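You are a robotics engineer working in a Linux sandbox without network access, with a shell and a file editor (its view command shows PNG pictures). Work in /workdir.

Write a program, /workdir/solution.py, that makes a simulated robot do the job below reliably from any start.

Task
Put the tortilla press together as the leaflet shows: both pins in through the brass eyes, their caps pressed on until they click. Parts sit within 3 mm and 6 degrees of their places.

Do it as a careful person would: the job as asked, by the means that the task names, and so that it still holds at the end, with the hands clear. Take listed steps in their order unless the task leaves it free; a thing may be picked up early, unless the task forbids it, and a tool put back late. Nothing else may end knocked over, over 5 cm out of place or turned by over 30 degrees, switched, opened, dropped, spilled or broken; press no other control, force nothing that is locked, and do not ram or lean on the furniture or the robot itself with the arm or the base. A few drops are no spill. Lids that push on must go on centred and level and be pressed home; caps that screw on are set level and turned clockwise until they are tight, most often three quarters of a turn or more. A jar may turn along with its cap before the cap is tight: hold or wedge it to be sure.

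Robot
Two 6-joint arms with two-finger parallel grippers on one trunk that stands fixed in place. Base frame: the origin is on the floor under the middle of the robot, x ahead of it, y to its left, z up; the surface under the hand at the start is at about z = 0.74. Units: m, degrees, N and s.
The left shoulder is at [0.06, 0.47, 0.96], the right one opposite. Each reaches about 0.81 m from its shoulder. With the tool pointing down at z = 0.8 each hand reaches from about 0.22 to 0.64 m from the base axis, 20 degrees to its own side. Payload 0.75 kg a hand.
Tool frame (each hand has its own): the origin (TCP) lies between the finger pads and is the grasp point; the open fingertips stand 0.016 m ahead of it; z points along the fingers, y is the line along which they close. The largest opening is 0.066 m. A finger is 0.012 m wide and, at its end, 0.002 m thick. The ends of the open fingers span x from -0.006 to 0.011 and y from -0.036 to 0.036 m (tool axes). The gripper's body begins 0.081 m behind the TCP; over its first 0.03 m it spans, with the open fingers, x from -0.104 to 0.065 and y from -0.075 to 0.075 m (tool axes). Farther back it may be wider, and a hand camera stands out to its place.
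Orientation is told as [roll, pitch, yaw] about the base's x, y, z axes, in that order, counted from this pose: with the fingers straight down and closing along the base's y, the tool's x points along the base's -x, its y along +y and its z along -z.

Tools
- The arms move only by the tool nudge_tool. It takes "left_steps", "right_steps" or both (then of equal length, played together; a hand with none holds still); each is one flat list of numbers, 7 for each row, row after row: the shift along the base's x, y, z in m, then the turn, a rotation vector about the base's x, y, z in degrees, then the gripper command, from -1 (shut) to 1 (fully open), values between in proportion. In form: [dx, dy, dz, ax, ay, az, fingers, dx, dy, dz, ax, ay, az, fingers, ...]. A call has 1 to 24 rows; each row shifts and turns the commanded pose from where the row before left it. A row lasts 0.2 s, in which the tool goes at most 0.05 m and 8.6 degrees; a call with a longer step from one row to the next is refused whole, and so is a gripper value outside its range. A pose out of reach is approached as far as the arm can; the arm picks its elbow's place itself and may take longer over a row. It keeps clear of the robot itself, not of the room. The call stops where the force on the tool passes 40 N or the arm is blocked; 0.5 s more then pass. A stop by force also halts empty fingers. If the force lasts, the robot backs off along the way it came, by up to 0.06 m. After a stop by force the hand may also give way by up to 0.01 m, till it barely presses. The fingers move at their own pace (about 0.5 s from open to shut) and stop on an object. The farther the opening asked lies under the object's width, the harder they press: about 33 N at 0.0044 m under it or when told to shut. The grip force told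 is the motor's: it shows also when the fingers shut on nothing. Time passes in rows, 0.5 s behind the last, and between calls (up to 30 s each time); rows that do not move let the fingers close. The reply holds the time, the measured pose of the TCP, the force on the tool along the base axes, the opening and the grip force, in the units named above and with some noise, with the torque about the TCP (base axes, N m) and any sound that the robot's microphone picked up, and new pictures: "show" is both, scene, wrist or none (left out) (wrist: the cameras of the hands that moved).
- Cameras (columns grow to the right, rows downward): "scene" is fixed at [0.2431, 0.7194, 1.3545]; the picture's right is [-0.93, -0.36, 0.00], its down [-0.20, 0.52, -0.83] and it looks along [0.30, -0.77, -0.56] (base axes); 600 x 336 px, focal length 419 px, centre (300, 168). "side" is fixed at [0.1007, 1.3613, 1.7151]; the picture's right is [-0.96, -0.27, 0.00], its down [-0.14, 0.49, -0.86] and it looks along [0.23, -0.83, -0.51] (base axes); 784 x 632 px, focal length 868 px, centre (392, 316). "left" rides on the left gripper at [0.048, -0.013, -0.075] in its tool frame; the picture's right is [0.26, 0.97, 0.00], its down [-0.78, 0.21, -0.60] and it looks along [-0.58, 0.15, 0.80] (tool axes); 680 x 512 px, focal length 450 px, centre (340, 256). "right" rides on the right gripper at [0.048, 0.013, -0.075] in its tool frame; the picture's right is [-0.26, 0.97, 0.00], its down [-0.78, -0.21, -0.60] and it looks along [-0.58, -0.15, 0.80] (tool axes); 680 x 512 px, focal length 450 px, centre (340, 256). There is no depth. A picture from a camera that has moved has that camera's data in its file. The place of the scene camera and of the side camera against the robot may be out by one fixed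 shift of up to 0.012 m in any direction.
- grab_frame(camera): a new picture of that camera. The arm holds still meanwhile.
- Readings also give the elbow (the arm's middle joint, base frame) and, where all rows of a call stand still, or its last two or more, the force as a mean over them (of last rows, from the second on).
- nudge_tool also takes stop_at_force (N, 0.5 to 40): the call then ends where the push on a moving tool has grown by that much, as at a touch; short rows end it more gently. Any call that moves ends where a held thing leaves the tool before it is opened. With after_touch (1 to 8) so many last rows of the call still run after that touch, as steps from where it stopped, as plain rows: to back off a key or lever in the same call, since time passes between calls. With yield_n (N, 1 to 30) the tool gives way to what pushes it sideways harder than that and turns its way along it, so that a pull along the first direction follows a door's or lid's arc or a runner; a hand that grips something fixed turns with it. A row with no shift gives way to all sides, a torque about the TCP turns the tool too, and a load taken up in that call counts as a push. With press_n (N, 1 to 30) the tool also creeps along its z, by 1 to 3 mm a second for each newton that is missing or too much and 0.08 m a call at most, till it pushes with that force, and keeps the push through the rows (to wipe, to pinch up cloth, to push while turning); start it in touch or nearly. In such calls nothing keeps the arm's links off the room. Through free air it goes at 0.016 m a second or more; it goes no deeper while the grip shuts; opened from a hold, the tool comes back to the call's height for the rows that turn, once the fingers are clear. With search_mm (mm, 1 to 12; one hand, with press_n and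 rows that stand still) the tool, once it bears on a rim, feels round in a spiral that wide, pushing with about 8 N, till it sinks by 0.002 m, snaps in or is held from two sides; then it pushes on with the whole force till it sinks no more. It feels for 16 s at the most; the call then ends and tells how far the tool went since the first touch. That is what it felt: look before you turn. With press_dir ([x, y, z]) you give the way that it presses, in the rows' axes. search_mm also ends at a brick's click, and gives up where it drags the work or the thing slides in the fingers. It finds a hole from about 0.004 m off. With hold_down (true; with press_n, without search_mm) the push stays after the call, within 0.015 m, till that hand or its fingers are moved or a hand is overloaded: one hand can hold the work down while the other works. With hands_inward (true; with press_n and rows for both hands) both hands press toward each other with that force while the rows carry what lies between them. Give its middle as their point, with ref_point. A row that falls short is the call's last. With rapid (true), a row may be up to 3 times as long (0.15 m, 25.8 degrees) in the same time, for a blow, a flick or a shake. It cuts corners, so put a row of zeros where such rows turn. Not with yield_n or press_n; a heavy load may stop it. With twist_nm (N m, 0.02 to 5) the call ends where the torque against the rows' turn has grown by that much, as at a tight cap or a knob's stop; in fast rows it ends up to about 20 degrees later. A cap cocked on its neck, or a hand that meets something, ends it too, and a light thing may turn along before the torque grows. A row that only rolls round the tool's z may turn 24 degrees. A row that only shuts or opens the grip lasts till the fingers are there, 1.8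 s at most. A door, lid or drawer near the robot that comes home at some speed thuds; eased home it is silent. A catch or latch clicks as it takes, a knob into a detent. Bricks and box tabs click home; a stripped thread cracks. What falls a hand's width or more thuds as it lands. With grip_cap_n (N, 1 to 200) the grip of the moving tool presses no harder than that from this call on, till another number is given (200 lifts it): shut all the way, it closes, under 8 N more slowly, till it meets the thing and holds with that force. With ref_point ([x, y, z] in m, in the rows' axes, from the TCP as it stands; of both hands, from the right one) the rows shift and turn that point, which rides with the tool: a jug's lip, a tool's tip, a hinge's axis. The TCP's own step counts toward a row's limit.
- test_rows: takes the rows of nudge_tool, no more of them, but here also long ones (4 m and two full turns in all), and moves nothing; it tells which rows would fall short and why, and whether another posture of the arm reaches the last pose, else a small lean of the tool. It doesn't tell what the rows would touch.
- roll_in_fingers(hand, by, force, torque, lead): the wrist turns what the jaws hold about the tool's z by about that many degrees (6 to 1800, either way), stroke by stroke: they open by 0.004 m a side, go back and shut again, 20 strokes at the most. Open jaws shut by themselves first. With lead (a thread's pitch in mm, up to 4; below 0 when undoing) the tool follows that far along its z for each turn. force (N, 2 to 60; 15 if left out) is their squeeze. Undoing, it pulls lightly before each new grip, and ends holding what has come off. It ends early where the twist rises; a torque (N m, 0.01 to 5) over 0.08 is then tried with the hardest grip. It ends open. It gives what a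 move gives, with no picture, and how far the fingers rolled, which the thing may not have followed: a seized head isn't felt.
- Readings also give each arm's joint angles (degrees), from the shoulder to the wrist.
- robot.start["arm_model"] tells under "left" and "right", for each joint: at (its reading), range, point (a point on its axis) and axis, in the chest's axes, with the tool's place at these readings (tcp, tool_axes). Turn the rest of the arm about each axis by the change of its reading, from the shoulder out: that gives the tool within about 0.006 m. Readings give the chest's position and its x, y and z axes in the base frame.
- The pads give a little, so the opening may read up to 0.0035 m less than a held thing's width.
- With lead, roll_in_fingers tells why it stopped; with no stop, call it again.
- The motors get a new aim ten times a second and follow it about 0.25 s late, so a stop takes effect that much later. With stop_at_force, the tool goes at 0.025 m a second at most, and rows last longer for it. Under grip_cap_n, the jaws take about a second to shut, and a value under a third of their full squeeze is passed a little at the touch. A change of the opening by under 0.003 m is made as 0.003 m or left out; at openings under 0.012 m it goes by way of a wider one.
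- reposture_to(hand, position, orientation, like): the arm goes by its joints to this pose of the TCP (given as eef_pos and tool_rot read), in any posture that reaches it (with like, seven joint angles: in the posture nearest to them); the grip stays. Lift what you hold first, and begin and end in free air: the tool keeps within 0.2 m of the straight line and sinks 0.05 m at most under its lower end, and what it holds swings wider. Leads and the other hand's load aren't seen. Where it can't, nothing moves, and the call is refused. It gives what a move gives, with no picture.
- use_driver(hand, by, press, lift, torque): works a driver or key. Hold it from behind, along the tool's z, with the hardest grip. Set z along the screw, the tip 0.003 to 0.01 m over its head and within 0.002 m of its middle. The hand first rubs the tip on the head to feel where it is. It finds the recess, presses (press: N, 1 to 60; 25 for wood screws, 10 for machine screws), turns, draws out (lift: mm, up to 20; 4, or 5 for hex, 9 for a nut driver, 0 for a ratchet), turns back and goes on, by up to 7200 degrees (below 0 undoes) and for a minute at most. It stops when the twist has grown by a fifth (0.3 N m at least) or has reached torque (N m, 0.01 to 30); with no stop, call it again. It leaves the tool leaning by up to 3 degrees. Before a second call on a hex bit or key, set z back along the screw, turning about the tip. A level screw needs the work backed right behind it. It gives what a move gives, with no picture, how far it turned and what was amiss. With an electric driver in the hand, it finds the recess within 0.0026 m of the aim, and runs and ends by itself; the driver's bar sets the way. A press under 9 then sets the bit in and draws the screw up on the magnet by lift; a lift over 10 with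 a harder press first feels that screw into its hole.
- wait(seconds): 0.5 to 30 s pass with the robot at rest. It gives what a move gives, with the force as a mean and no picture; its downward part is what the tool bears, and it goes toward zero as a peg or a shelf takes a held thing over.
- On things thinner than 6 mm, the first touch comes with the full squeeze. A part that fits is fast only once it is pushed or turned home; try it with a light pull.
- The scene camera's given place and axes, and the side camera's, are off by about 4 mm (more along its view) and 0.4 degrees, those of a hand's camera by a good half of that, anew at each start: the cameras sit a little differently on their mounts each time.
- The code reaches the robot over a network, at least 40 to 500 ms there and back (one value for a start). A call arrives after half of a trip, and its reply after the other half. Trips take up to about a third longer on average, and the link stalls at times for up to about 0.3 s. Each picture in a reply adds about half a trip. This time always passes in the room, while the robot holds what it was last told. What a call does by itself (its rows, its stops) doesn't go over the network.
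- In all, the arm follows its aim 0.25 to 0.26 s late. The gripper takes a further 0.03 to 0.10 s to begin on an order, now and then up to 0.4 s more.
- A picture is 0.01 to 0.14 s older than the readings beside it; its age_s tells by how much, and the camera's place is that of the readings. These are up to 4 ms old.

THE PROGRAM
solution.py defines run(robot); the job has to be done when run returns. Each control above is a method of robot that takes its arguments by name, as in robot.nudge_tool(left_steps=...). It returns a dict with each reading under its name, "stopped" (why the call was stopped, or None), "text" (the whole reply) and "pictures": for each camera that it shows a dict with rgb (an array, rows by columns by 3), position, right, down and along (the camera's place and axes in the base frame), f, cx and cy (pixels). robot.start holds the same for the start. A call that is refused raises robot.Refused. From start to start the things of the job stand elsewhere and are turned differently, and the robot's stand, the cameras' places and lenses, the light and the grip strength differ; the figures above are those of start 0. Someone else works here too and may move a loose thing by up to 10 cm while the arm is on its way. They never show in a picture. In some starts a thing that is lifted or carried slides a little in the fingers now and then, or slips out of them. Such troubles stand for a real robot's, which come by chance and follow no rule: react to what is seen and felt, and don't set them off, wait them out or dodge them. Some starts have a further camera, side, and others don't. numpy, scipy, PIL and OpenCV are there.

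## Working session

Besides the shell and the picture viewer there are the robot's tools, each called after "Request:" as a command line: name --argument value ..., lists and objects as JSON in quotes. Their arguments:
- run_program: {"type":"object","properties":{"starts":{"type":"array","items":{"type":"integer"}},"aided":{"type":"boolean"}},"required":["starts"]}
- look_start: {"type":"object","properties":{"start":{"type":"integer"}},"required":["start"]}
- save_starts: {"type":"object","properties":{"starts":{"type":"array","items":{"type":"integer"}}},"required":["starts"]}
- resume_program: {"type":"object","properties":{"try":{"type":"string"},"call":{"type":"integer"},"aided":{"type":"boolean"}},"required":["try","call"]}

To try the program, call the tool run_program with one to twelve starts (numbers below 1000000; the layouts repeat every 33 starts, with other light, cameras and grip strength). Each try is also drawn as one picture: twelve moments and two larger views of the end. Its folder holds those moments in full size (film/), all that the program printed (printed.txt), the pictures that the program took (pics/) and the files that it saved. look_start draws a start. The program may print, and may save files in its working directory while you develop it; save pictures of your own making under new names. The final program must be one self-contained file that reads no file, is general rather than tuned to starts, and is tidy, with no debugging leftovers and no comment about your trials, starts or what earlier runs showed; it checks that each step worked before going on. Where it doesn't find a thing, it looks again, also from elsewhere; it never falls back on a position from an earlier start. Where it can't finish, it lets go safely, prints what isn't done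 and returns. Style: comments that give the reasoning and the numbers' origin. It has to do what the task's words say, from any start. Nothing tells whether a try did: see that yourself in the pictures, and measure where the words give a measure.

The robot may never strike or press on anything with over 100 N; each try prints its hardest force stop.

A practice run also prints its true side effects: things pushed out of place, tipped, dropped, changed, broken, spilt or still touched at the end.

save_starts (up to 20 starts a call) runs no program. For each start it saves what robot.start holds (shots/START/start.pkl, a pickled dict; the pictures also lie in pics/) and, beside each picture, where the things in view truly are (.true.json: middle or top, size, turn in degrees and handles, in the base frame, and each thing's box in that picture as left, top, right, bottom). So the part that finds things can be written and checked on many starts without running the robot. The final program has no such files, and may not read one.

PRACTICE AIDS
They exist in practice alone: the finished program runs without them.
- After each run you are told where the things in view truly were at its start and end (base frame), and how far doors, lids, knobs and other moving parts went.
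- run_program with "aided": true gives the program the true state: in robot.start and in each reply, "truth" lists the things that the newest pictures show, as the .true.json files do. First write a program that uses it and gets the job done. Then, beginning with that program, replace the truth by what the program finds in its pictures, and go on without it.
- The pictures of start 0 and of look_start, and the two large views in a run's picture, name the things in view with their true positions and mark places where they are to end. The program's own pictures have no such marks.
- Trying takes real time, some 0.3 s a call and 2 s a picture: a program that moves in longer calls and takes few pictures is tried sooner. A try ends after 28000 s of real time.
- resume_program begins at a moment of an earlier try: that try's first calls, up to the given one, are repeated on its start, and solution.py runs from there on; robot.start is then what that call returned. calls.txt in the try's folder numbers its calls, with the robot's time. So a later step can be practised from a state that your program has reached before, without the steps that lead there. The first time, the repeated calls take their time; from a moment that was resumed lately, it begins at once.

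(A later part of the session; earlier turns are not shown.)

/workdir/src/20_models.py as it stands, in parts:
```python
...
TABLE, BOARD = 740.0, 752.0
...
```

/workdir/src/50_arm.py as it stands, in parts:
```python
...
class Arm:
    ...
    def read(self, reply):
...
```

```bash
cd /workdir && cat src/40_world.py
```

```text
# ------------------------------------------------------------------------------ what is where

def links(side, q):
    """The frames of upper arm, forearm and tool at joint angles q; `side` is 1 for the right arm, else -1."""
    q = np.moveaxis(np.asarray(q, float), -1, 0)
    upper = shift(60, -470 * side, 960) @ turn("z", side * q[0]) @ turn("y", q[1])
    fore = upper @ shift(59.55, 0, 300) @ turn("y", q[2]) @ turn("z", side * q[3])
    return upper, fore, fore @ shift(z=300) @ turn("y", q[4]) @ turn("z", side * q[5]) @ shift(z=199.7)


def joints_for(side, T):
    """The joint angles that give tool pose T, with the elbow up. Out of reach, the elbow is straight."""
    wrist = T[..., :3, 3] - 199.7 * T[..., :3, 2] - (60, -470 * side, 960)
    reach, upper, crook = length(wrist), np.hypot(59.55, 300), np.arctan2(59.55, 300)
    swing = np.arctan2(wrist[..., 1], wrist[..., 0])
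    bend = np.arccos(np.clip((reach ** 2 - upper ** 2 - 300 ** 2) / (600 * upper), -1, 1))
    lean = np.arccos(wrist[..., 2] / reach) - np.arctan2(300 * np.sin(bend), upper + 300 * np.cos(bend))
    R = inverse(turn("z", swing / RAD) @ turn("y", (lean + bend) / RAD)) @ T
    return np.stack([side * swing, lean - crook, bend + crook, side * np.arctan2(R[..., 1, 2], R[..., 0, 2]),
                     np.arccos(np.clip(R[..., 2, 2], -1, 1)), side * np.arctan2(R[..., 2, 1], -R[..., 2, 0])], -1) / RAD


def spread_of(distance, angle):
    return np.repeat([distance, angle], 3).astype(float)


UPPER_ARM = [box(ROBOT, (-25, 25), (-25, 25), (0, 270)), box(ROBOT, (-25, 90), (-45, 45), (250, 330))]
FOREARM = [box(ROBOT, (-22, 22), (-25, 25), (0, 200)), box(ROBOT, (-28, 28), (-55, 55), (190, 320))]


class Linkage:
    """Where an arm's tool is, going by its joints. Each joint's zero and the arm's foot are a little off."""

    def __init__(self, world, side):
        self.world, self.side = world, side
        self.joints, self.errors = np.zeros(6), np.zeros(9)
        self.rows = world.enlist(self, (1.2, 1.0, 1.2, 3.2, 3.0, 3.2, 6, 6, 6))

    def links(self, q):
        return [shift(*self.errors[6:]) @ T for T in links(self.side, q + self.errors[:6])]

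    def joints_for(self, T):
        return joints_for(self.side, shift(*-self.errors[6:]) @ T) - self.errors[:6]

    def set(self, joints):
        self.joints = joints
        self.upper, self.fore, self.pose = self.links(joints)

    def jacobian(self):
        """The tool's twist, in its own frame, for a degree of each joint."""
        moved = inverse(self.pose) @ self.links(self.joints + 1e-3 * np.eye(6))[2]
        return np.c_[moved[:, :3, 3], moved[:, (2, 0, 1), (1, 2, 0)] / RAD].T / 1e-3

    def slopes(self):
        J = np.zeros((6, len(self.world.covariance)))
        J[:, self.rows] = np.c_[self.jacobian(), np.r_[self.pose[:3, :3].T, np.zeros((3, 3))]]
        return J

    def correct(self, step):
        self.errors = self.errors + step
        self.set(self.joints)


class Frame:
    """A pose that is being estimated: `local` in its parent's frame, or in the room's if it has no parent."""

    def __init__(self, world, parent, local, spread):
        self.world, self.parent, self.local = world, parent, local
        self.rows = world.enlist(self, spread)

    @property
    def pose(self):
        return self.parent.pose @ self.local if self.parent else self.local

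    def slopes(self):
        """How the pose's twist depends on the filter's errors."""
        J = np.eye(len(self.world.covariance))[self.rows]
        return J + adjoint(inverse(self.local)) @ self.parent.slopes() if self.parent else J

    def seen_from(self, other):
        """The pose in another frame, with its slopes."""
        if other is None:
            return self.pose, self.slopes()
        T = inverse(other.pose) @ self.pose
        return T, self.slopes() - adjoint(inverse(T)) @ other.slopes()

    def doubt(self, other, point=(0, 0, 0)):
        """The covariance of one of this frame's points against another frame, in the room's axes."""
        H = self.pose[:3, :3] @ adjoint(shift(*-np.array(point)))[:3] @ self.seen_from(other)[1]
        return H @ self.world.covariance @ H.T

    def correct(self, step):
        self.local = self.local @ twist_pose(step)

    def loosen(self, spread, frame=np.eye(4)):
        """Allows for an unseen motion, whose spread is told in a frame within this one."""
        A = adjoint(frame) * spread
        self.world.covariance[self.rows, self.rows] += A @ A.T

    def attach(self, parent):
        self.local, H = self.seen_from(parent)
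        self.parent = parent
        self.world.recast(self.rows, H)

    def restart(self, parent, local, spread, frame=np.eye(4)):
        self.parent, self.local = parent, local
        self.world.recast(self.rows, 0)
        self.loosen(spread, frame)


class Camera(Frame):
    def __init__(self, world, name, parent, local, spread):
        super().__init__(world, parent, local, spread)
        self.name, self.grey = name, BOARD_RGB

    def balance(self, picture):
        """Takes the board's colour as this camera sees it: the commonest near-grey before the robot."""
        pixels = picture.project(apply(inverse(self.pose), grid(range(260, 680, 5), range(-450, 450, 5), [BOARD])))
        pixels = pixels[picture.holds(pixels)]
        if len(pixels):
            logs = read(picture.logs, pixels[None])[0]
            for slack in (1.0, 0.6, 0.35):
                r, g, b = (logs - self.grey).T
                near = (abs(r) < 0.25 + 0.15 * slack) & (abs(r - g) < 0.12 * slack) & (abs(g - b) < 0.09 * slack)
                if near.sum() > 200:
                    self.grey = np.median(logs[near], 0)


class Thing(Frame):
    def __init__(self, world, kind):
        super().__init__(world, None, shift(), np.zeros(6))
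        self.kind, self.solids = kind, MODELS[kind]
        self.skin = skin_of(self.solids)
        self.middle = (self.skin.min(0) + self.skin.max(0)) / 2
        self.known = False
        self.fits = []

    @property
    def body(self):
        return self.solids, self.pose

    @property
    def seen(self):
        """Whether the latest pictures showed it where it is thought to be."""
        return any(fit.quality > GOOD_FIT for fit in self.fits)


GOOD_FIT = 0.42                         # right fits mostly score 0.55 to 0.9, wrong ones under 0.35
JOLT = spread_of(7, 7)                  # what a knock or a slip in the fingers may do to a thing
LYING = np.array([60, 60, 0.5, 0.5, 0.5, 30])
LYING_ANYHOW = np.array([60, 60, 5, 5, 5, 30])


class World:
    """A Kalman filter over the errors of all the frames."""

    def __init__(self):
        self.covariance, self.members, self.arms = np.zeros((0, 0)), [], []
        # The large things come first, as their fits narrow the search for the small ones.
        self.things = [Thing(self, kind) for kind in
                       ("base", "plate", "board", "lever", "leaflet", "block", "pin", "pin", "cap", "cap")]
        self.base, self.plate, self.board, self.lever, self.leaflet, self.block = self.things[:6]
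        self.pins, self.caps = self.things[6:8], self.things[8:]

    def enlist(self, member, spread):
        rows = slice(len(self.covariance), len(self.covariance) + len(spread))
        self.covariance = np.pad(self.covariance, (0, len(spread)))
        self.covariance[rows, rows] = np.diag(np.square(spread))
        self.members.append(member)
        return rows

    def recast(self, rows, H):
        F = np.eye(len(self.covariance))
        F[rows] = H
        self.covariance = F @ self.covariance @ F.T

    def bodies(self, without=()):
        return [thing.body for thing in self.things if thing.known and thing not in without]

    def measure(self, frame, origin, information, pull):
        """Takes in a measured twist of `frame` against `origin`, as its information and that times the twist."""
        T, H = frame.seen_from(origin)
        shared = self.covariance @ H.T
        spread = H @ shared
        damping = np.linalg.inv(np.eye(6) + information @ spread)
        wanted = T @ twist_pose(spread @ damping @ pull)
        gain = shared @ np.linalg.inv(spread + 1e-9 * np.eye(6))
        # The errors are too large for one linear step to land on the wanted pose.
        for _ in range(3):
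            step = gain @ twist_of(inverse(frame.pose) @ (origin.pose if origin else np.eye(4)) @ wanted)
            for member in self.members:
                member.correct(step[member.rows])
        H = frame.seen_from(origin)[1]
        shared = self.covariance @ H.T
        loss = shared @ np.linalg.solve(np.eye(6) + information @ H @ shared, information) @ shared.T
        self.covariance = self.covariance - (loss + loss.T) / 2

    def absorb(self, frame, fit):
        """Takes in a fit, allowing for what the model and the readings may be off by."""
        eye = inverse(fit.pose)[:3, 3]
        sight = fit.centre - eye
        # An outline a little too wide or narrow looks like a change of distance.
        depth = sight * (0.15 + 0.2 * length(sight) / fit.picture.f) / fit.extent
        noise = np.diag(spread_of(0.1 + 0.0006 * length(sight), 0.1 + 8 / fit.extent) ** 2)
        noise[:3, :3] += np.outer(depth, depth)
        A = adjoint(shift(*fit.centre))
        damping = np.linalg.inv(np.eye(6) + fit.information @ A @ noise @ A.T)
        self.measure(frame, fit.picture.camera, damping @ fit.information, damping @ fit.pull)

    def fit(self, picture, thing, search=None):
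        camera = picture.camera
        others = self.bodies(without=[thing])
        for arm in self.arms:
            others += [(arm.fingers[:2], arm.tool.pose)] if arm.camera is camera else arm.bodies()
        back = inverse(camera.pose)
        T, H = thing.seen_from(camera)
        spread = H @ self.covariance @ H.T + np.diag(spread_of(0.2, 0.1) ** 2)
        return Fit(picture, thing.solids, T, spread, [(solids, back @ at) for solids, at in others], search)

    def track(self, picture, thing):
        """Fits a thing where it is expected or, if that matches much better, a little way off."""
        fit = self.fit(picture, thing)
        if fit.size < 6:
            return
        if fit.quality < 0.65 and fit.size > 15:
            before = self.covariance.copy()
            thing.loosen(JOLT, shift(*fit.centre))
            jolted = self.fit(picture, thing)
            if jolted.quality > max(fit.quality + 0.12, GOOD_FIT + 0.1) and jolted.size > 0.6 * fit.size:
                fit = jolted
            else:
                self.covariance = before
        if fit.quality > GOOD_FIT:
            self.absorb(thing, fit)
        thing.fits.append(fit)

    def observe(self, pictures, things=None):
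        for thing in self.things:
            thing.fits = []
            if thing.known and thing in (things or self.things):
                thing.loosen(spread_of(0.06, 0.02))
                for picture in pictures:
                    self.track(picture, thing)

    def places(self, picture, kind, rest, level, near):
        """Level frames on a grid, where the picture might show such a thing resting."""
        if kind == "board":
            x, y, yaw = grid(range(330, 630, 12), range(-220, 221, 12), range(-105, -74, 3)).T
        elif kind == "leaflet":
            x, y, yaw = (grid(range(230, 430, 12), range(-360, 361, 15), range(-120, -59, 5))
                         + (*self.board.pose[:2, 3], 0)).T
        else:
            # Some pixel of the thing's most telling colour must show this point of it.
            colour = WALNUT if kind in ("base", "plate") else MODELS[kind][0].colour
            points = top_view(kind, rest)[colour]
            anchor = points[np.minimum(length(points - points[:, None]), 15).sum(1).argmin()]
            step, turns = (8, 60) if colour == WALNUT else (4, 48 if kind == "pin" else 16)
            if self.board.known:
                spots = apply(self.board.pose, grid(range(-470, 471, step), range(-230, 311, step), [0]))
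            else:
                spots = grid(range(220, 780, step), range(-560, 561, step), [0.0])
            spots[:, 2] = level + anchor[2]
            pixels = picture.project(apply(inverse(picture.camera.pose), spots))
            spots = spots[picture.holds(pixels) & (picture.like(colour, pixels) > 0.5)]
            if near is not None:
                spots = spots[length(spots[:, :2] - near[:2]) < 150]
            return (shift(*spots.T)[:, None] @ turn("z", np.arange(turns) * 360 / turns) @ shift(*-anchor)).reshape(-1, 4, 4)
        return shift(x, y, level) @ turn("z", yaw)

    def proposals(self, picture, thing, levels, near):
        """Poses at which the picture's colours suit the thing, the best first."""
        found = []
        for rest, level in itertools.product(range(len(RESTS[thing.kind])), levels):
            places = self.places(picture, thing.kind, rest, level, near)
            if level in (TABLE, BOARD) and thing not in (self.board, self.leaflet):
                middles = apply(inverse(self.board.pose) @ places @ RESTS[thing.kind][rest], thing.middle)
                outside = (abs(middles[:, :2]) - (340, 165)).max(1)
                places = places[outside < 8 if level == BOARD else outside > -3]
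            found += [(score * (0.9 if rest else 1), T) for score, T in rank_by_colour(picture, thing.kind, rest, places, 8)]
        others = self.bodies(without=[thing, self.board])
        return [T for _, T in sorted(found, key=lambda item: -item[0]) if gap(apply(T, [thing.middle]), others) > 2]

    def snapshot(self):
        return self.covariance.copy(), [dict(vars(member)) for member in self.members]

    def restore(self, snapshot):
        self.covariance = snapshot[0].copy()
        for member, state in zip(self.members, snapshot[1]):
            vars(member).update(state)

    def find(self, thing, pictures, levels=(BOARD, TABLE), lying=LYING, near=None):
        """Looks for a thing afresh. Of the poses that any picture suggests, takes the one they all bear out best."""
        thing.known, thing.fits = False, []
        start = best = self.snapshot()
        record, tried = 0.0, []
        for picture in pictures:
            self.restore(start)
            for T in self.proposals(picture, thing, levels, near)[:7]:
                self.restore(start)
                level = inverse(T) @ shift(*apply(T, thing.middle))
                thing.restart(None, T, lying, level)
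                A = adjoint(level) * (5, 5, 0.5, 0.5, 0.5, 4)
                fit = self.fit(picture, thing, search=A @ A.T)
                marks = apply(picture.camera.pose @ fit.pose, thing.skin[::7])
                if fit.quality < GOOD_FIT or any(length(marks - old).max() < 2.5 for old in tried):
                    continue
                tried.append(marks)
                self.absorb(thing, fit)
                thing.known, thing.fits = True, [fit]
                for other in pictures:
                    if other is not picture:
                        thing.fits.append(self.fit(other, thing))
                        if thing.fits[-1].quality > GOOD_FIT:
                            self.absorb(thing, thing.fits[-1])
                score = sum(np.sqrt(fit.size) * (fit.quality - 0.35) for fit in thing.fits if fit.size >= 3)
                if score > record:
                    record, best = score, self.snapshot()
        self.restore(best)
        return thing.known
```

```bash
cd /workdir && cat src/50_arm.py src/60_plan.py src/70_rig.py
```

```text
# -------------------------------------------------------------------------------------- arms

OPEN = 66.0
FLEX = spread_of(0.9, 0.2)              # what the joints' zeros leave unexplained of the tool's pose
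SAG = np.array([0, 0.9, 0.7, -0.2, 0.1, 0])
FRICTION = np.array([0.22, 0.62, 0.38, 0.15, 0.15, 0.25])     # degrees that a moving joint trails its command


def camera_pose(data):
    u, _, v = np.linalg.svd(np.c_[data["right"], data["down"], data["along"]])
    return pose(u @ v, np.multiply(data["position"], 1000))


class Arm:
    """One arm: where it is, what it holds, and how far its soft joints rest from their command."""

    def __init__(self, world, name, reply):
        self.world, self.name = world, name
        self.side = 1 if name == "right" else -1
        self.linkage = Linkage(world, self.side)
        self.tool = Frame(world, self.linkage, shift(), FLEX)
        mount = inverse(self.tool_reading(reply)) @ camera_pose(reply["pictures"][name])
        self.camera = Camera(world, name, self.tool, mount, spread_of(2.5, 0.3))
        self.read(reply)
        self.command, self.opening, self.held = self.joints, OPEN, None
        # A joint that has just moved rests at its command + sag - friction * its direction.
        self.lag = np.c_[SAG, FRICTION]
        self.lag_covariance = np.tile(np.diag([0.5, 0.08]) ** 2, (6, 1, 1))
        world.arms.append(self)

    def tool_reading(self, reply):
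        R = Rotation.from_euler("xyz", reply[self.name + "_tool_rot"], degrees=True).as_matrix()
        return pose(R * (-1, 1, -1), np.multiply(reply[self.name + "_eef_pos"], 1000))

    def read(self, reply):
        self.width = 1000 * reply[self.name + "_gripper_width"]
        self.force = np.array(reply.get(self.name + "_mean force", reply[self.name + "_ft_force"]))
        # The tool's place is told more finely than the joints' angles are.
        joints = joints_for(self.side, self.tool_reading(reply))
        # What the links give under load changes with the posture.
        kept = np.exp(-length(joints - self.joints) / 60)
        self.tool.local = twist_pose(kept * twist_of(self.tool.local))
        self.world.recast(self.tool.rows, kept * np.eye(len(self.world.covariance))[self.tool.rows])
        self.tool.loosen(FLEX * np.sqrt(1 - kept ** 2))
        self.linkage.set(joints)

    @property
    def joints(self):
        return self.linkage.joints

    @property
    def fingers(self):
        return fingers(round(2 * max(self.width, 0)) / 2)

    @property
    def other(self):
        return next(arm for arm in self.world.arms if arm is not self)

    def joints_for(self, T):
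        return self.linkage.joints_for(T @ inverse(self.tool.local))

    def tool_at(self, q):
        return self.linkage.links(q)[2] @ self.tool.local

    def bodies(self, q=None, width=None):
        upper, fore, tool = self.linkage.links(self.joints if q is None else q)
        hand = (self.fingers if width is None else fingers(width)) + PALM
        return [(hand, tool @ self.tool.local), (FOREARM, fore), (UPPER_ARM, upper)]

    def see_fingers(self, picture):
        """The fingers' outline tells how the camera sits on the hand."""
        T, H = self.tool.seen_from(self.camera)
        fit = Fit(picture, self.fingers[:2], T, H @ self.world.covariance @ H.T, [])
        if fit.quality > GOOD_FIT:
            self.world.absorb(self.tool, fit)
        return fit

    def commands_for(self, path):
        """Commands that lead the joints along a path; a joint that need not move keeps its command."""
        commands, command, at = [], self.command, self.joints
        self.heading = np.zeros(6)
        for q in path:
            moving = abs(q - at) > 0.03
            self.heading = np.where(moving, np.sign(q - at), self.heading)
            command = np.where(moving, q - self.lag[:, 0] + self.lag[:, 1] * self.heading, command)
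            at = np.where(moving, q, at)
            commands.append(command)
        return commands

    def learn_lag(self, before):
        """One small Kalman filter for each joint's sag and friction, fed after a move through free air."""
        travel = min(length(self.joints - before), 60)
        for j, P in enumerate(self.lag_covariance):
            P += np.diag([0.04 + 0.01 * travel, 0.01 + 0.001 * travel]) ** 2
            if self.heading[j]:
                h = np.array([1, -self.heading[j]])
                gain = P @ h / (h @ P @ h + 0.15 ** 2)
                self.lag[j] += gain * (self.joints[j] - self.command[j] - h @ self.lag[j])
                P -= np.outer(gain, h @ P)


# ---------------------------------------------------------------------------------- planning

# Well inside the joints' ranges, and away from the straight elbow and wrist, where the robot's own
# inverse kinematics would not follow the joint commands.
LOWEST = np.array([-60, -60, 29, -150, 14, -168])
HIGHEST = np.array([100, 66, 160, 150, 120, 168])
GROUND = ([box(WOOD, (-500, 1500), (-1500, 1500), (TABLE - 200, TABLE))], shift())
STAND = ([box(GREY, (-500, 170), (-800, 800), (0, 845))], shift())
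# Beyond the board's ends stand things of other jobs, which have no models: the hands stay above them.
CLUTTER = [box(GREY, (side * 500, side * 1100), (-250, 500), (0, 150)) for side in (-1, 1)]


def strain(q):
    """What speaks against a posture: 0 for an easy one, infinite for one beyond the limits."""
    edge = np.minimum(q - LOWEST, HIGHEST - q)
    return np.where((edge > 0).all(-1), (np.maximum(1 - edge / 22, 0) ** 2).sum(-1), np.inf)


def obstacles(arm, without=(), other_arm=True):
    world = arm.world
    bodies = world.bodies([arm.held, *without]) + [GROUND, STAND]
    if world.board.known:
        bodies.append((CLUTTER, world.board.pose))
    else:
        bodies.append((GROUND[0], shift(z=150)))
    if not world.leaflet.known:
        behind = world.board.pose[0, 3] + 290 if world.board.known else 680
        bodies += [(MODELS["leaflet"], shift(behind, y, TABLE) @ turn("z", -90)) for y in (-400, 0, 400)]
    return bodies + (arm.other.bodies() if other_arm else [])


def clearance(arm, q, bodies, width=None, load=True, limit=40.0):
    """How near the hand, its wrist and its load come to the bodies, for each posture."""
    points = skin_of((arm.fingers if width is None else fingers(width)) + PALM)
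    if load and arm.held:
        points = np.vstack([points, apply(arm.held.local, arm.held.skin)])
    _, fore, tool = arm.linkage.links(q)
    return gap(np.concatenate([apply(tool @ arm.tool.local, points), apply(fore, FOREARM[1].skin[::3])], -2), bodies, limit)


def travel(a, b):
    """Roughly how far the hand goes between two postures."""
    return length((b - a) * (9, 9, 7, 4, 4.5, 3))


def route(arm, goal, margin=25.0):
    """Postures to pass on the way to the goal, or None. The way leads over things by leaning the arm back."""
    bodies, start = obstacles(arm), arm.joints
    ends = clearance(arm, np.array([start, goal]), bodies)

    def is_free(a, b):
        q = np.linspace(a, b, int(travel(a, b) / 18) + 2)
        # The margin may shrink only toward an end that is itself close to something.
        need = np.minimum(margin, np.minimum(ends[0] + travel(start, q) / 6, ends[1] + travel(goal, q) / 6) - 1)
        return (clearance(arm, q, bodies) >= need).all()

    rng = np.random.default_rng(0)
    lifts = [np.array([0, -lift, 0.4 * lift, 0, 0, 0]) for lift in (0, 6, 13, 22, 34)]
    ways = [[start + a, goal + b] for a in lifts for b in lifts]
    ways += [[(start + goal) / 2 + lifts[3] + rng.normal(0, (15, 15, 20, 25, 25, 30))] for _ in range(40)]
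    ways = [[start, *way, goal] for way in ways if (np.array(way) > np.minimum(LOWEST, start) - 1).all()
            and (np.array(way) < np.maximum(HIGHEST, start) + 1).all()]
    for way in sorted(ways, key=lambda way: sum(travel(a, b) for a, b in zip(way, way[1:]))):
        if all(is_free(a, b) for a, b in zip(way, way[1:])):
            return way[1:]
    return None


def viewpoints(arm, points, distances, facing=Z, within=60, subject=None):
    """Postures, the best first, from which the hand's camera sees the points from about the side `facing`."""
    rng, count = np.random.default_rng(1), 6000
    target = points.mean(0)
    swing = np.arctan2(target[1] + 470 * arm.side, target[0] - 60) / RAD
    tool = (turn("z", swing) @ turn("y", rng.uniform(95, 200, count)) @ turn("x", rng.uniform(-50, 50, count))
            @ turn("z", rng.uniform(-160, 160, count)))
    # The fingers fill the picture's lower corners, so the target goes above its middle.
    sight = unit(np.c_[rng.uniform(-0.25, 0.25, count), rng.uniform(-0.3, -0.1, count), np.ones(count)])
    camera = tool @ arm.camera.local
    away = -np.einsum("nij,nj->ni", camera[:, :3, :3], sight)
    distance = rng.uniform(*distances, count)
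    tool[:, :3, 3] = target + away * distance[:, None] - camera[:, :3, 3]
    q, askew = arm.joints_for(tool), angle_between(away, facing) / within
    cost = np.where(askew < 1, askew ** 2 + strain(q) + travel(arm.joints, q) / 2000 + distance / distances[1], np.inf)
    best = np.argsort(cost)[:min(400, np.isfinite(cost).sum())]
    best = best[clearance(arm, q[best], obstacles(arm)) > 30][:50] if len(best) else best
    scene = arm.world.bodies([subject, arm.held]) + arm.other.bodies()
    for i in best:
        back = inverse(tool[i] @ arm.camera.local)
        seen = apply(back, points)
        own = [(arm.fingers[:2], tool[i])] + ([(arm.held.solids, tool[i] @ arm.held.local)] if arm.held else [])
        shown = cast([(solids, back @ T) for solids, T in scene + own], unit(seen))[0] > length(seen) - 3
        shown &= (abs(seen[:, :2]) < (0.72, 0.53) * seen[:, 2:]).all(1)
        cost[i] += 5 * (1 - shown.mean())
    return q[best[np.argsort(cost[best])]]


# ---------------------------------------------------------------------------- moving, looking

class Trouble(Exception):
    """A step did not go as planned."""


PARKED = np.array([5.0, -28, 112, 0, 85, 0])


class Rig:
    """The robot: moves the arms along joint paths and feeds the pictures to the filter."""

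    def __init__(self, robot):
        self.robot, self.world = robot, World()
        self.arms = [Arm(self.world, name, robot.start) for name in ("left", "right")]
        self.fixed = [Camera(self.world, name, None, camera_pose(data), spread_of(8, 0.4))
                      for name, data in robot.start["pictures"].items() if name in ("scene", "side")]
        self.heard = ""

    def send(self, commands, rest=2, **options):
        """Plays each arm's joint commands, one to a row. Returns whether they ran to their end."""
        count = max(map(len, commands.values())) + rest
        for first in range(0, count, 24):
            steps = {}
            for arm, path in commands.items():
                part = [arm.command, *path[first:first + 24]]
                part += part[-1:] * (min(24, count - first) + 1 - len(part))
                tools = links(arm.side, part)[2]
                rows = [[*difference(b, a) * spread_of(0.001, 1), arm.opening / 33 - 1] for a, b in zip(tools, tools[1:])]
                steps[arm.name + "_steps"], arm.command = np.ravel(rows).tolist(), part[-1]
            reply = self.robot.nudge_tool(**steps, **options)
            self.take(reply)
            if reply["stopped"] or "out of reach" in reply["text"]:
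                for arm in commands:
                    arm.command = arm.joints
                    arm.lag_covariance[:, 0, 0] += 1
                return False
        return True

    def take(self, reply):
        for arm in self.arms:
            arm.read(reply)

    def follow(self, ways, pace=40.0, free=True):
        """Leads arms through their postures, at most `pace` mm to a row."""
        commands, before = {}, {arm: arm.joints for arm in ways}
        for arm, way in ways.items():
            corners = [arm.joints, *way]
            path = np.vstack([np.linspace(a, b, 30) for a, b in zip(corners, corners[1:])])
            tools = links(arm.side, path)[2]
            moves = np.array([difference(b, a) for a, b in zip(tools, tools[1:])])
            rows = np.r_[0, np.cumsum(np.maximum(length(moves[:, :3]) / pace, length(moves[:, 3:]) / 7))]
            # The first and last rows are short ones, so that nothing is jerked.
            shares = np.cumsum([0.4, *np.ones(int(rows[-1] + 0.2)), 0.4])
            wanted = np.array([np.interp(shares / shares[-1] * rows[-1], rows, angles) for angles in path.T]).T
            wanted[-1] = way[-1]
            commands[arm], last = [], arm.command
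            for command in arm.commands_for(wanted):
                step = difference(*links(arm.side, [command, last])[2])
                pieces = int(max(length(step[:3]) / 48, length(step[3:]) / 8.3)) + 1
                commands[arm] += list(np.linspace(last, command, pieces + 1)[1:])
                last = command
        done = self.send(commands)
        if done and free:
            for arm in ways:
                arm.learn_lag(before[arm])
        return done

    def go(self, arm, postures):
        """Takes the arm through free air to the first of the postures that it can get to."""
        for goal in postures[:6]:
            way = route(arm, goal)
            if way is not None:
                if not self.follow({arm: way}, 28 if arm.held else 40):
                    raise Trouble(f"the {arm.name} arm was stopped on its way")
                return
        raise Trouble(f"the {arm.name} arm has no free way")

    def picture(self, camera):
        return Picture(camera, self.robot.grab_frame(camera=camera.name)["pictures"][camera.name])
```

```bash
cd /workdir && cat dev/lib.py dev/t_find.py dev/x_survey.py dev/x_servo.py dev/build.py
```

```text
import sys,pickle,json,glob,time,os
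sys.path[:0]=['/workdir','/workdir/dev']
from mont import mont
for _f in sorted(glob.glob('/workdir/src/[1-8]*.py')): exec(compile(open(_f).read(),_f,'exec'))
np.set_printoptions(suppress=True,linewidth=200,precision=2)
def truth_of(s):
    th={}
    for f in glob.glob(f'/workdir/shots/{s%33}/pics/*.true.json'):
        for t in json.load(open(f))['things']: th[t['name'],tuple(t['centre'])]=t
    return list(th.values())
def truepose(t):
    n=t['name'];c=np.array(t['centre'])*1e3;z0=t['foot_top_z'][0]*1e3;Y=turn('z',t['yaw'])
    if n=='press base': return 'base',shift(c[0],c[1],z0)@Y
    if n=='top plate': return 'plate',shift(c[0],c[1],z0)@Y@shift(y=88)
    if n=='walnut lever': return 'lever',shift(*c)@Y@shift(y=-118.5)
    if n=='brass wear block': return 'block',shift(*c)@Y@turn('y',t['tilt'])@shift(z=-2)
    if n=='red-headed pivot pin': return 'pin',shift(*c)@turn('z',t['yaw']-172-90)@shift(37)
    if n=='red pin cap': return 'cap',shift(*c)@turn('z',t['yaw']-175-90)
    if n=='grey prep board': return 'board',shift(c[0],c[1],740)@Y
    if n=='press leaflet': return 'leaflet',shift(c[0],c[1],740)@Y
    return None,None
def err_of(th,truth):
    c=[T for k,T in map(truepose,truth) if k==th.kind]
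    if not c: return None
    T=min(c,key=lambda T:length(apply(T,th.middle)-apply(th.pose,th.middle)))
    ax={'pin':0,'cap':0,'block':2}.get(th.kind,1)
    return apply(th.pose,th.middle)-apply(T,th.middle),angle_between(T[:3,ax],th.pose[:3,ax])
def draw(world,pic,z=1,g=.7):
    im=cv2.resize((255*(np.clip(pic.rgb[:,:,::-1],0,255)/255.)**g).astype(np.uint8),None,fx=z,fy=z,interpolation=cv2.INTER_CUBIC)
    back=inverse(pic.camera.pose);B=[(s,back@T) for s,T in world.bodies()+[(a.fingers[:2],a.tool.pose) for a in world.arms]]
    for i,(S,T) in enumerate(B):
        o=Outline(pic,S,T,B[:i]+B[i+1:])
        for p in pic.project(apply(T,o.points)): cv2.circle(im,tuple((((p+.5)*z-.5)*8).round().astype(int)),6,(0,255,0) if i%2 else (255,255,0),-1,cv2.LINE_AA,3)
    return im
exec(open('/workdir/dev/lib.py').read())
cams=sys.argv[1].split(',');vi=int(sys.argv[2]);ims=[]
for s in map(int,sys.argv[3:]):
    st,views,_=pickle.load(open(f'runs/009_start{s}/log.pkl','rb'));w=World();t0=time.time()
    A={h:Arm(w,h,st) for h in('left','right')}
    C={h:A[h].camera for h in A}
    for c in('scene','side'): C[c]=Camera(w,c,None,camera_pose(st['pictures'][c]),spread_of(8,.4))
    v=views[vi]
    for a in A.values(): a.read(v)
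    P=[Picture(C[c],v['pictures'][c]) for c in cams];o=[]
    for p in P: p.camera.balance(p)
    for p in P:
        if p.camera.name in A: o.append('f%.2f'%A[p.camera.name].see_fingers(p).quality)
    tr=truth_of(s)
    for th in w.things:
        t1=time.time()
        ok=w.find(th,P,levels=(TABLE,) if th.kind in('board','leaflet') else (BOARD,TABLE) if w.board.known else (BOARD,));e=err_of(th,tr)
        o.append(f"{th.kind[:4]} "+('MISS' if not ok else ('%.0f/%.0f'%(length(e[0]),e[1]) if e else str((th.pose[:2,3]-w.board.pose[:2,3]).round())+'%.0f'%yaw_of(th.pose))+' '+','.join(f.picture.camera.name[0]+'%.0f'%(f.quality*100) for f in th.fits if f.size>3)))
    print(s,'%.0fs'%(time.time()-t0),' | '.join(o),flush=True);ims+=[draw(w,p) for p in P]
mont(ims[:9],'tmp/m1.png',3,1)
import pickle,time
def run(robot):
    np.set_printoptions(suppress=True,linewidth=200,precision=2)
    r=Rig(robot);L,R=r.arms;views=[]
    r.follow({a:[a.joints+(0,-10,4,0,0,0),PARKED] for a in r.arms})
    for ys,xs,d in(((40,440),(300,660),(450,620)),((-40,300),(350,700),(380,480))):
        for a in r.arms:
            pts=grid(np.linspace(*xs,5),-a.side*np.linspace(*ys,5),[BOARD+10]);t=time.time()
            V=viewpoints(a,pts,d,within=50);print(a.name,V[0],time.time()-t);r.go(a,V)
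        o=robot.nudge_tool(left_steps=[0]*6+[1],right_steps=[0]*6+[1],show='both');views.append(o)
    log=[];rng=np.random.default_rng(0)
    for tgt in((540,130,950),(380,160,930)):
        r.follow({a:[a.joints_for(shift(tgt[0],-a.side*tgt[1],tgt[2])@turn('z',a.side*70)@turn('y',145))] for a in r.arms})
        c0={a:a.command for a in r.arms}
        for i in range(90):
            mode=i%3;cm={};pre={a:(a.command,a.joints) for a in r.arms}
            for a in r.arms:
                d=rng.normal(0,1,6)*FRICTION*1.1-.1*(a.command-c0[a]);c=a.command+d
                cm[a]=[[c],list(np.linspace(a.command,c,6)[1:]),[c+np.sign(d)*FRICTION*.7,c]][mode]
            r.send(cm)
            for a in r.arms: log.append((a.name,tgt,mode,*pre[a],a.command,a.joints,a.force))
    pickle.dump((robot.start,views,log),open('log.pkl','wb'))
    a=R;print('cmd',a.command,'q',a.joints)
    T=links(1,a.command+(0,-5,0,0,0,0))[2];a.command=a.command+(0,-5,0,0,0,0)
    o=robot.reposture_to(hand='right',position=(T[:3,3]/1000).tolist(),orientation=Rotation.from_matrix(T[:3,:3]*(-1,1,-1)).as_euler('xyz',degrees=True).tolist());r.take(o);print(o['text'][-200:],a.joints-a.command)
    for k in(3,-3,-3,3): r.send({a:list(np.linspace(a.command,a.command+k,4)[1:])});print(a.joints-a.command)
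    print(a.lag.T)
import pickle,time
def sync(r,a,q):
    T=links(a.side,q)[2];a.command=q
    r.take(r.robot.reposture_to(hand=a.name,position=(T[:3,3]/1000).tolist(),orientation=Rotation.from_matrix(T[:3,:3]*(-1,1,-1)).as_euler('xyz',degrees=True).tolist()))
def run(robot):
    r=Rig(robot);L,R=r.arms
    r.follow({a:[a.joints+(0,-10,4,0,0,0),PARKED] for a in r.arms})
    log=[];rng=np.random.default_rng(0)
    for tgt in((540,130,950),(380,160,930)):
        T0={a:shift(tgt[0],-a.side*tgt[1],tgt[2])@turn('z',a.side*70)@turn('y',145) for a in r.arms}
        r.follow({a:[a.joints_for(T0[a])] for a in r.arms})
        for a in r.arms: sync(r,a,a.joints_for(T0[a]))
        for i in range(36):
            v=i%6;G={a:shift(*rng.normal(0,2.5,3))@T0[a] for a in r.arms};errs={a:[] for a in r.arms}
            for it in range(6):
                cm={};bef={a:a.joints for a in r.arms}
                for a in r.arms:
                    q=a.joints_for(G[a]);old=a.heading.copy()
                    if v%3==2:
                        W=np.array([1,1,1,.6,.6,.6]);J=a.linkage.jacobian()*W[:,None];e=J@(q-a.joints);best=None
                        for m in itertools.product((0,1),repeat=6):
                            m=np.array(m,bool);d=np.zeros(6)
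                            if m.any(): d[m]=np.linalg.lstsq(J[:,m],e,rcond=None)[0]
                            c=((e-J@d)**2).sum()+((m*length(J.T)*np.where(d*old>0,.5,1)*[.06,.1,.15,.1,.1,.15])**2).sum()*.5
                            if best is None or c<best[0]: best=c,d
                        q=a.joints+best[1]
                    c=a.commands_for([q])[0]
                    if v%3: c=np.where(a.heading*old>0,a.command+q-a.joints,c)
                    a.old=old
                    cm[a]=[c] if v<3 else list(np.linspace(a.command,c,5)[1:])
                r.send(cm)
                for a in r.arms: a.learn_lag(bef[a]);a.heading=np.where(a.heading,a.heading,a.old);errs[a].append(np.r_[difference(a.tool.pose,G[a]),a.joints,a.command])
            for a in r.arms: log.append((a.name,tgt,v,np.array(errs[a]),a.lag.copy()))
    pickle.dump(log,open('log.pkl','wb'))
import sys,glob
src=''.join(open(f).read() for f in sorted(glob.glob('/workdir/src/[1-8]*.py')))
for f in sys.argv[1:]: src+='\n'+open(f).read()
open('/workdir/solution.py','w').write(src.rstrip()+'\n')
compile(src,'solution.py','exec')
```

View /workdir/start0/pics/000_side.png

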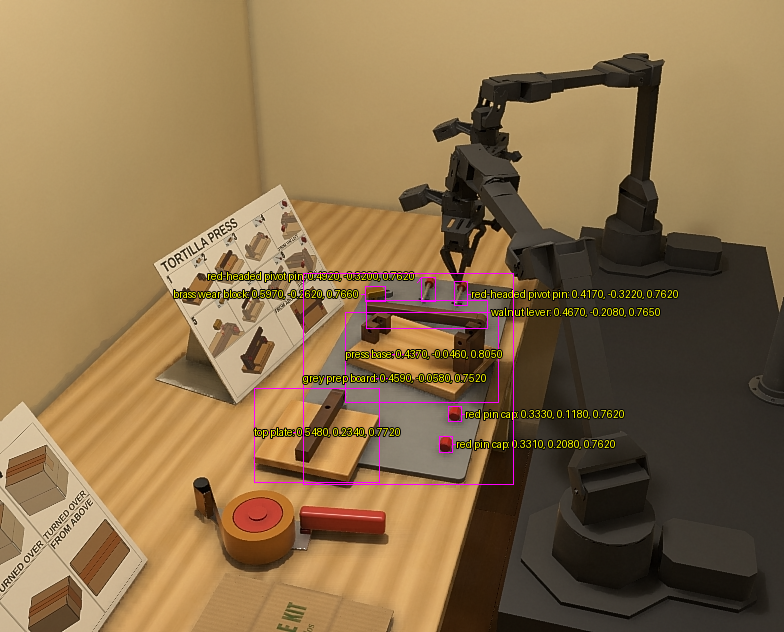

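View /workdir/tmp/m1.png

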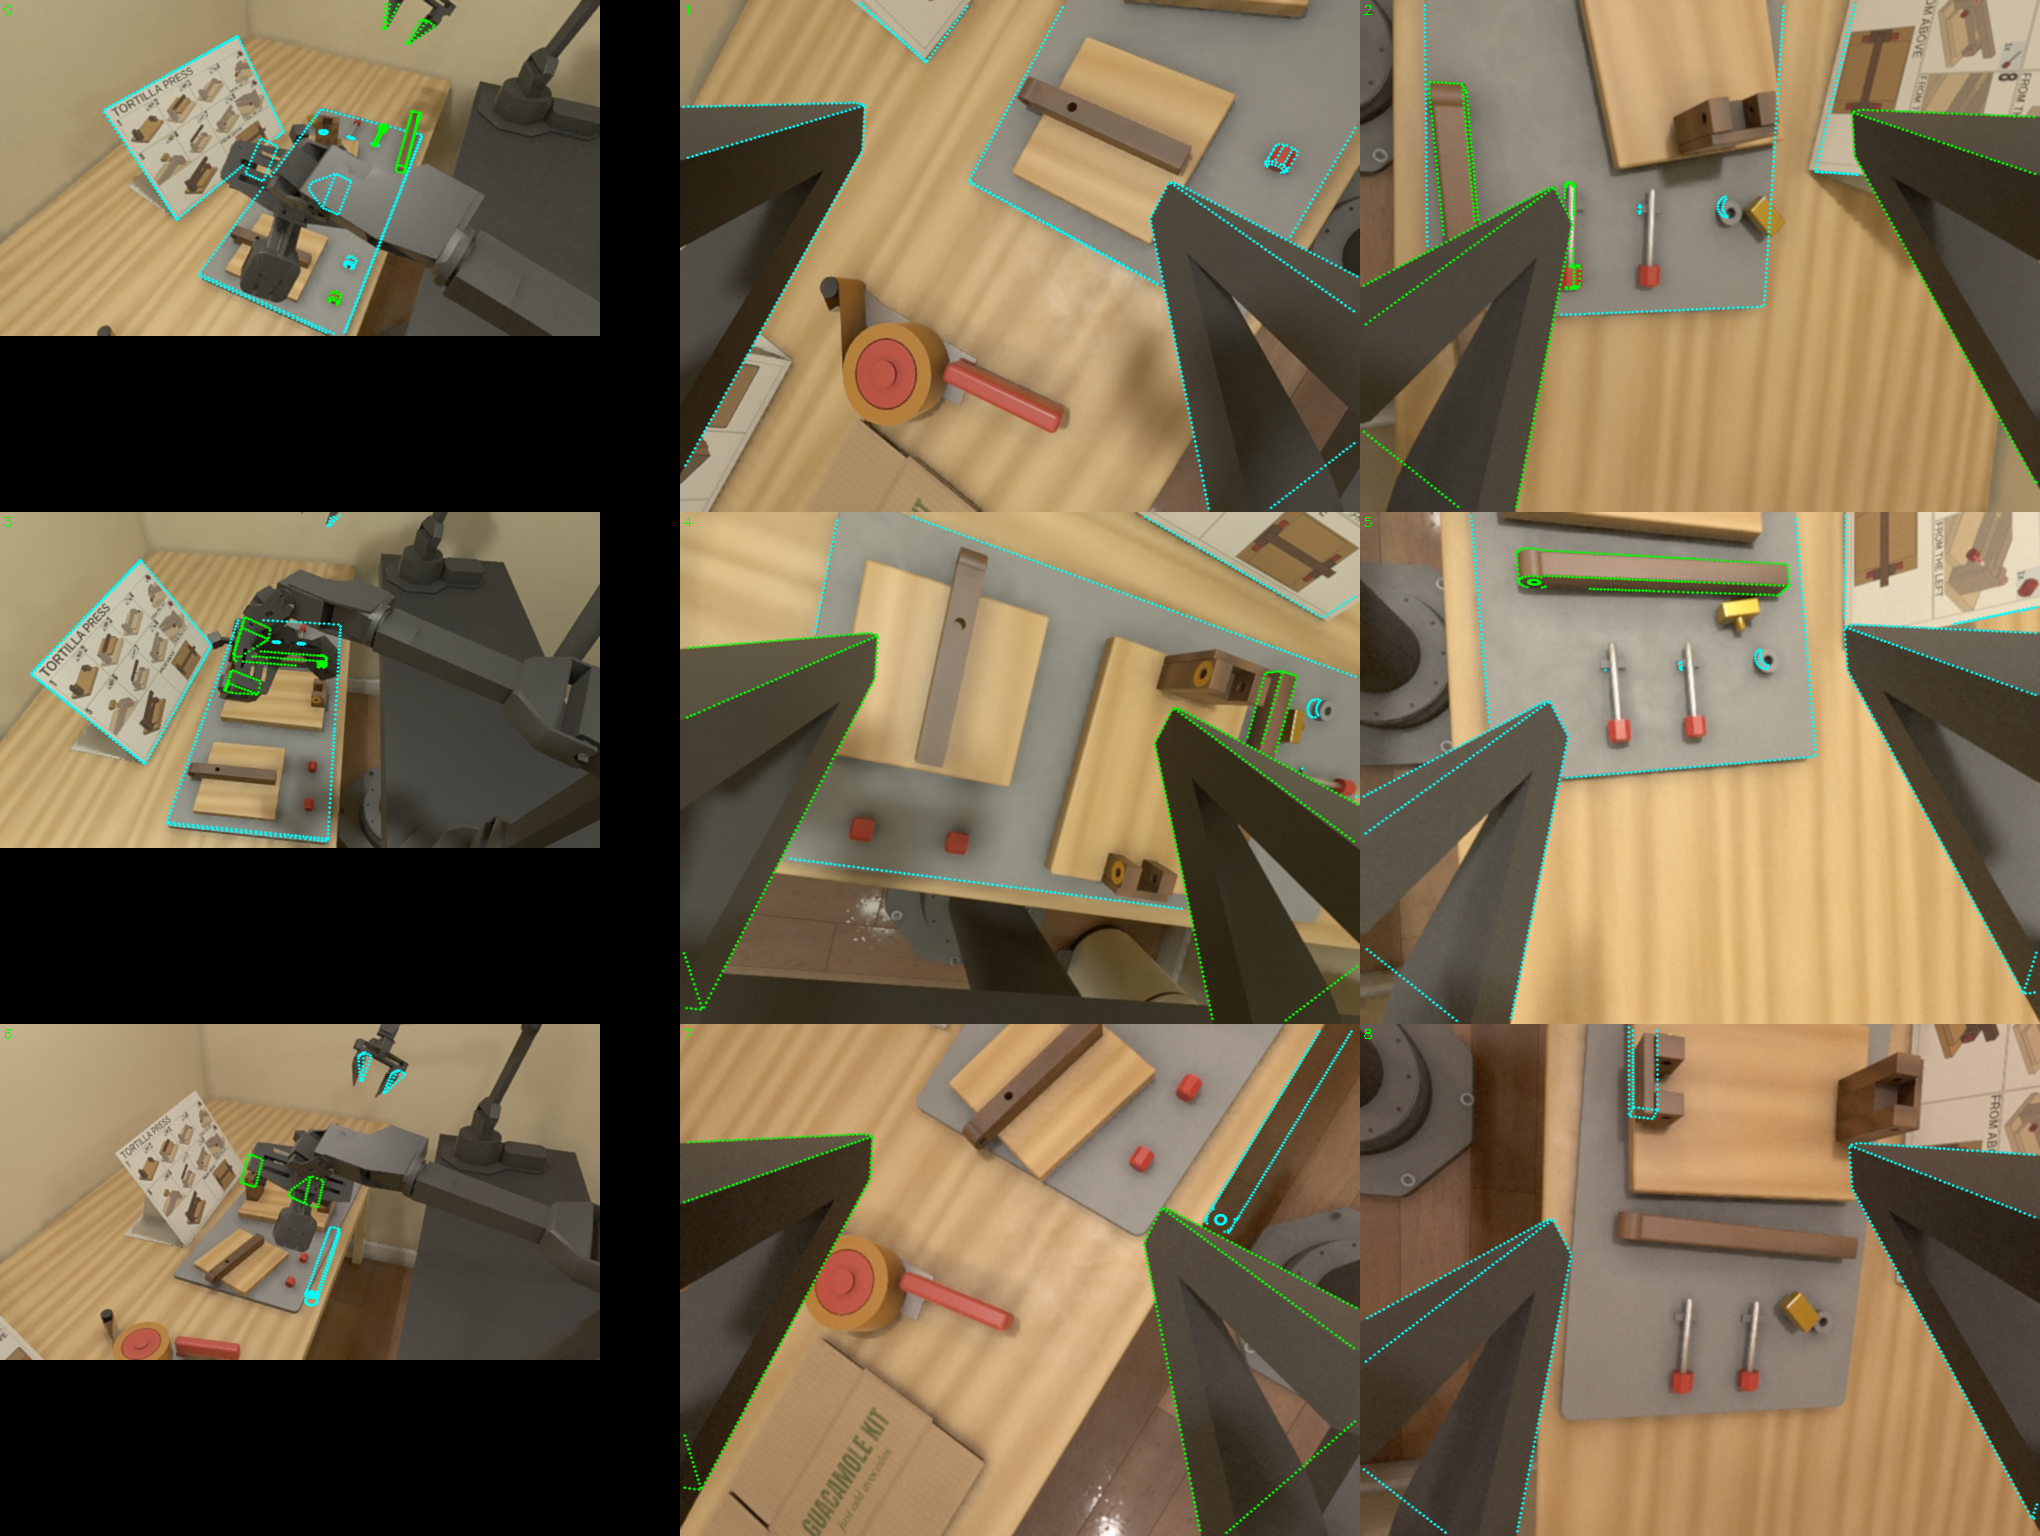

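```bash
cd /workdir && cat mont.py dev/top.py; ls runs/005_start61/pics tmp | head -100; cat shots/0/pics/*side.true.json | head -c 5000
```

```text
import sys,cv2,numpy as np
def mont(files,out,cols=3,scale=1.0,labels=None):
    ims=[cv2.imread(f) if isinstance(f,str) else f for f in files]
    ims=[cv2.resize(i,None,fx=scale,fy=scale,interpolation=cv2.INTER_AREA if scale<1 else cv2.INTER_CUBIC) for i in ims]
    h=max(i.shape[0] for i in ims);w=max(i.shape[1] for i in ims)
    rows=(len(ims)+cols-1)//cols
    M=np.zeros((rows*h,cols*w,3),np.uint8)
    for k,i in enumerate(ims):
        r,c=divmod(k,cols);M[r*h:r*h+i.shape[0],c*w:c*w+i.shape[1]]=i
        lab=labels[k] if labels else (files[k][-28:] if isinstance(files[k],str) else str(k))
        cv2.putText(M,str(lab),(c*w+3,r*h+14),0,0.45,(0,255,0),1)
    cv2.imwrite(out,M)
if __name__=='__main__':
    mont(sys.argv[4:],sys.argv[1],int(sys.argv[2]),float(sys.argv[3]))
exec(open('/workdir/dev/cal3.py').read().split("if __name__")[0])
ims=[]
COL={WOOD:(90,170,230),WALNUT:(30,50,90),RED:(0,0,220),BRASS:(0,200,200),STEEL:(90,90,90),GREY:(170,170,170),PAPER:(230,230,255),HOLE:(0,0,0)}
for s in range(33):
    im=np.full((240,380,3),255,np.uint8)
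    th=[truepose(t) for t in truth_of(s)];th=[t for t in th if t[0]]
    th.sort(key=lambda t:t[0]!='board')
    def px(p): return np.c_[190-p[:,1]*.33,240-(p[:,0]-150)*.33]
    for k,T in th:
        for S in MK[k](PR[k]):
            cv2.fillConvexPoly(im,cv2.convexHull((px(apply(T,S.corners))*8).astype(np.int32)),COL[S.colour],cv2.LINE_AA,3)
        if k=='base':
            for y,c in((104,(0,160,0)),(-100,(255,0,0))): cv2.circle(im,tuple(px(apply(T,[[45,y,0]]))[0].astype(int)),3,c,-1)
    cv2.putText(im,str(s),(3,15),0,.5,(0,0,0));cv2.rectangle(im,(0,0),(379,239),(0,0,0))
    ims.append(im)
mont(ims,'tmp/m1.png',5,1)
runs/005_start61/pics:
000_left.json
000_left.png
000_right.json
000_right.png
000_scene.json
000_scene.png
000_side.json
000_side.png
005_right.json
005_right.png
008_right.json
008_right.png
011_right.json
011_right.png
014_right.json
014_right.png
019_right.json
019_right.png
024_right.json
024_right.png
029_right.json
029_right.png
034_right.json
034_right.png
038_right.json
038_right.png
043_right.json
043_right.png
048_right.json
048_right.png
053_right.json
053_right.png
058_right.json
058_right.png
063_right.json
063_right.png
069_right.json
069_right.png
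071_right.json
071_right.png
073_right.json
073_right.png
076_right.json
076_right.png
078_right.json
078_right.png
082_left.json
082_left.png
087_left.json
087_left.png
092_left.json
092_left.png
097_left.json
097_left.png
101_left.json
101_left.png
106_left.json
106_left.png
111_left.json
111_left.png
116_left.json
116_left.png
121_left.json
121_left.png
125_left.json
125_left.png
130_left.json
130_left.png

tmp:
a.py
arm19.pkl
arm30.pkl
bv.pkl
bv2.pkl
cal3.pkl
col.pkl
m1.png
{"time_s": 0.0, "things": [{"name": "press base", "centre": [0.437, -0.046, 0.805], "size": [0.18, 0.25, 0.107], "yaw": -107.0, "tilt": 0, "foot_top_z": [0.752, 0.859], "box": [345, 312, 498, 402]}, {"name": "top plate", "centre": [0.548, 0.234, 0.772], "size": [0.17, 0.2, 0.04], "yaw": 179.0, "tilt": 0, "foot_top_z": [0.752, 0.792], "box": [254, 388, 379, 482]}, {"name": "brass wear block", "centre": [0.597, -0.262, 0.766], "size": [0.024, 0.04, 0.028], "yaw": -54.0, "tilt": 0, "foot_top_z": [0.752, 0.78], "box": [365, 286, 385, 301]}, {"name": "walnut lever", "centre": [0.467, -0.208, 0.765], "size": [0.024, 0.263, 0.026], "yaw": -88.0, "tilt": 0, "foot_top_z": [0.752, 0.778], "box": [366, 300, 487, 328]}, {"name": "red-headed pivot pin", "centre": [0.492, -0.32, 0.762], "size": [0.02, 0.02, 0.094], "yaw": 174.0, "tilt": 90, "foot_top_z": [0.752, 0.772], "box": [421, 277, 435, 301]}, {"name": "red-headed pivot pin", "centre": [0.417, -0.322, 0.762], "size": [0.02, 0.02, 0.094], "yaw": 174.0, "tilt": 90, "foot_top_z": [0.752, 0.772], "box": [454, 281, 467, 305]}, {"name": "red pin cap", "centre": [0.331, 0.208, 0.762], "size": [0.02, 0.02, 0.02], "yaw": 176.0, "tilt": 90, "foot_top_z": [0.752, 0.772], "box": [439, 436, 452, 452]}, {"name": "red pin cap", "centre": [0.333, 0.118, 0.762], "size": [0.02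, 0.02, 0.02], "yaw": 176.0, "tilt": 90, "foot_top_z": [0.752, 0.772], "box": [448, 406, 461, 421]}, {"name": "grey prep board", "centre": [0.459, -0.058, 0.752], "size": [0.68, 0.33, 0.025], "yaw": -88.0, "tilt": 0, "foot_top_z": [0.74, 0.765], "box": [303, 273, 513, 484]}]}
```

```bash
cd /workdir && python3 - <<'E'
import re
p='src/40_world.py';s=open(p).read()
s=s.replace("if level in (TABLE, BOARD) and thing not in (self.board, self.leaflet):","if level in (TABLE, BOARD) and self.board.known and thing is not self.leaflet:")
open(p,'w').write(s)
E
export OMP_NUM_THREADS=1; python3 dev/t_find.py scene,left,right 0 35 39 44 46 & python3 dev/t_find.py scene,left,right 1 54 55 56 42; wait
```

```text
35 10s f0.69 | f0.69 | base 4/2 r84,l84 | plat 11/1 l86,s77 | boar 10/1 r44,s65,l79 | leve 3/179 r64,s84 | leaf [355.   7.]-102 l70,s76,r63 | bloc 14/180 r64 | pin 8/1 r47 | pin 8/5 r43 | cap 7/0 l46 | cap 9/103 s44
54 14s f0.74 | f0.76 | base 9/1 s86,l86,r75 | plat 7/1 s84,l78,r51 | boar 7/1 r72,s66,l74 | leve 7/180 r64,s78 | leaf [352. -49.]-82 r62,s70,l95 | bloc 14/90 s43,r33 | pin MISS | pin MISS | cap 9/0 l42,s57 | cap 218/167 l49
39 12s f0.65 | f0.70 | base 11/0 l81,s64,r87 | plat 10/0 s89,l78 | boar 76/0 s61,l61,r14 | leve 22/1 r75,l3 | leaf [336.  57.]-95 s77,l61,r29 | bloc MISS | pin MISS | pin MISS | cap 3/1 l50,s36 | cap MISS
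55 13s f0.75 | f0.67 | base 2/0 r79,s79,l81 | plat 2/0 l80,s83 | boar 124/0 l63,s41,r26 | leve 2/180 s70,r44 | leaf [341. 172.]-102 s73,l84,r80 | bloc 2/0 s60,r28 | pin 3/1 r47,s50 | pin 3/2 r51,s41 | cap MISS | cap MISS
44 13s f0.60 | f0.67 | base 21/1 s84,r79 | plat 12/0 l90,s89 | boar MISS | leve 14/1 r62 | leaf MISS | bloc 22/180 r44 | pin 17/6 r57 | pin 16/1 r63 | cap 12/3 s82,l86 | cap 12/3 s78,l88
56 12s f0.70 | f0.75 | base 4/0 r87,s64,l61 | plat 5/0 l76,s82 | boar 7/0 r73,s66,l71 | leve 7/180 r68,s85 | leaf [337.  34.]-94 s77,l89,r69 | bloc MISS | pin 8/2 r49,s31 | pin MISS | cap MISS | cap MISS
46 12s f0.66 | f0.76 | base 10/0 r53,s84 | plat 5/0 s91,l90 | boar 6/0 s66,l80,r68 | leve 5/0 r73,s79 | leaf [334. -88.]-93 s50,l88,r44 | bloc 8/90 s58 | pin 14/0 r47,s37 | pin 14/1 r48,s45 | cap 10/0 s42,l63 | cap 203/169 l58
42 12s f0.76 | f0.80 | base 2/0 r56,s82,l85 | plat 5/1 s76,l76 | boar 4/0 r58,s59,l47 | leve 13/1 r77,s60,l90 | leaf [332. -77.]-95 s74,l93 | bloc MISS | pin 5/2 s48,r42 | pin MISS | cap MISS | cap MISS
```

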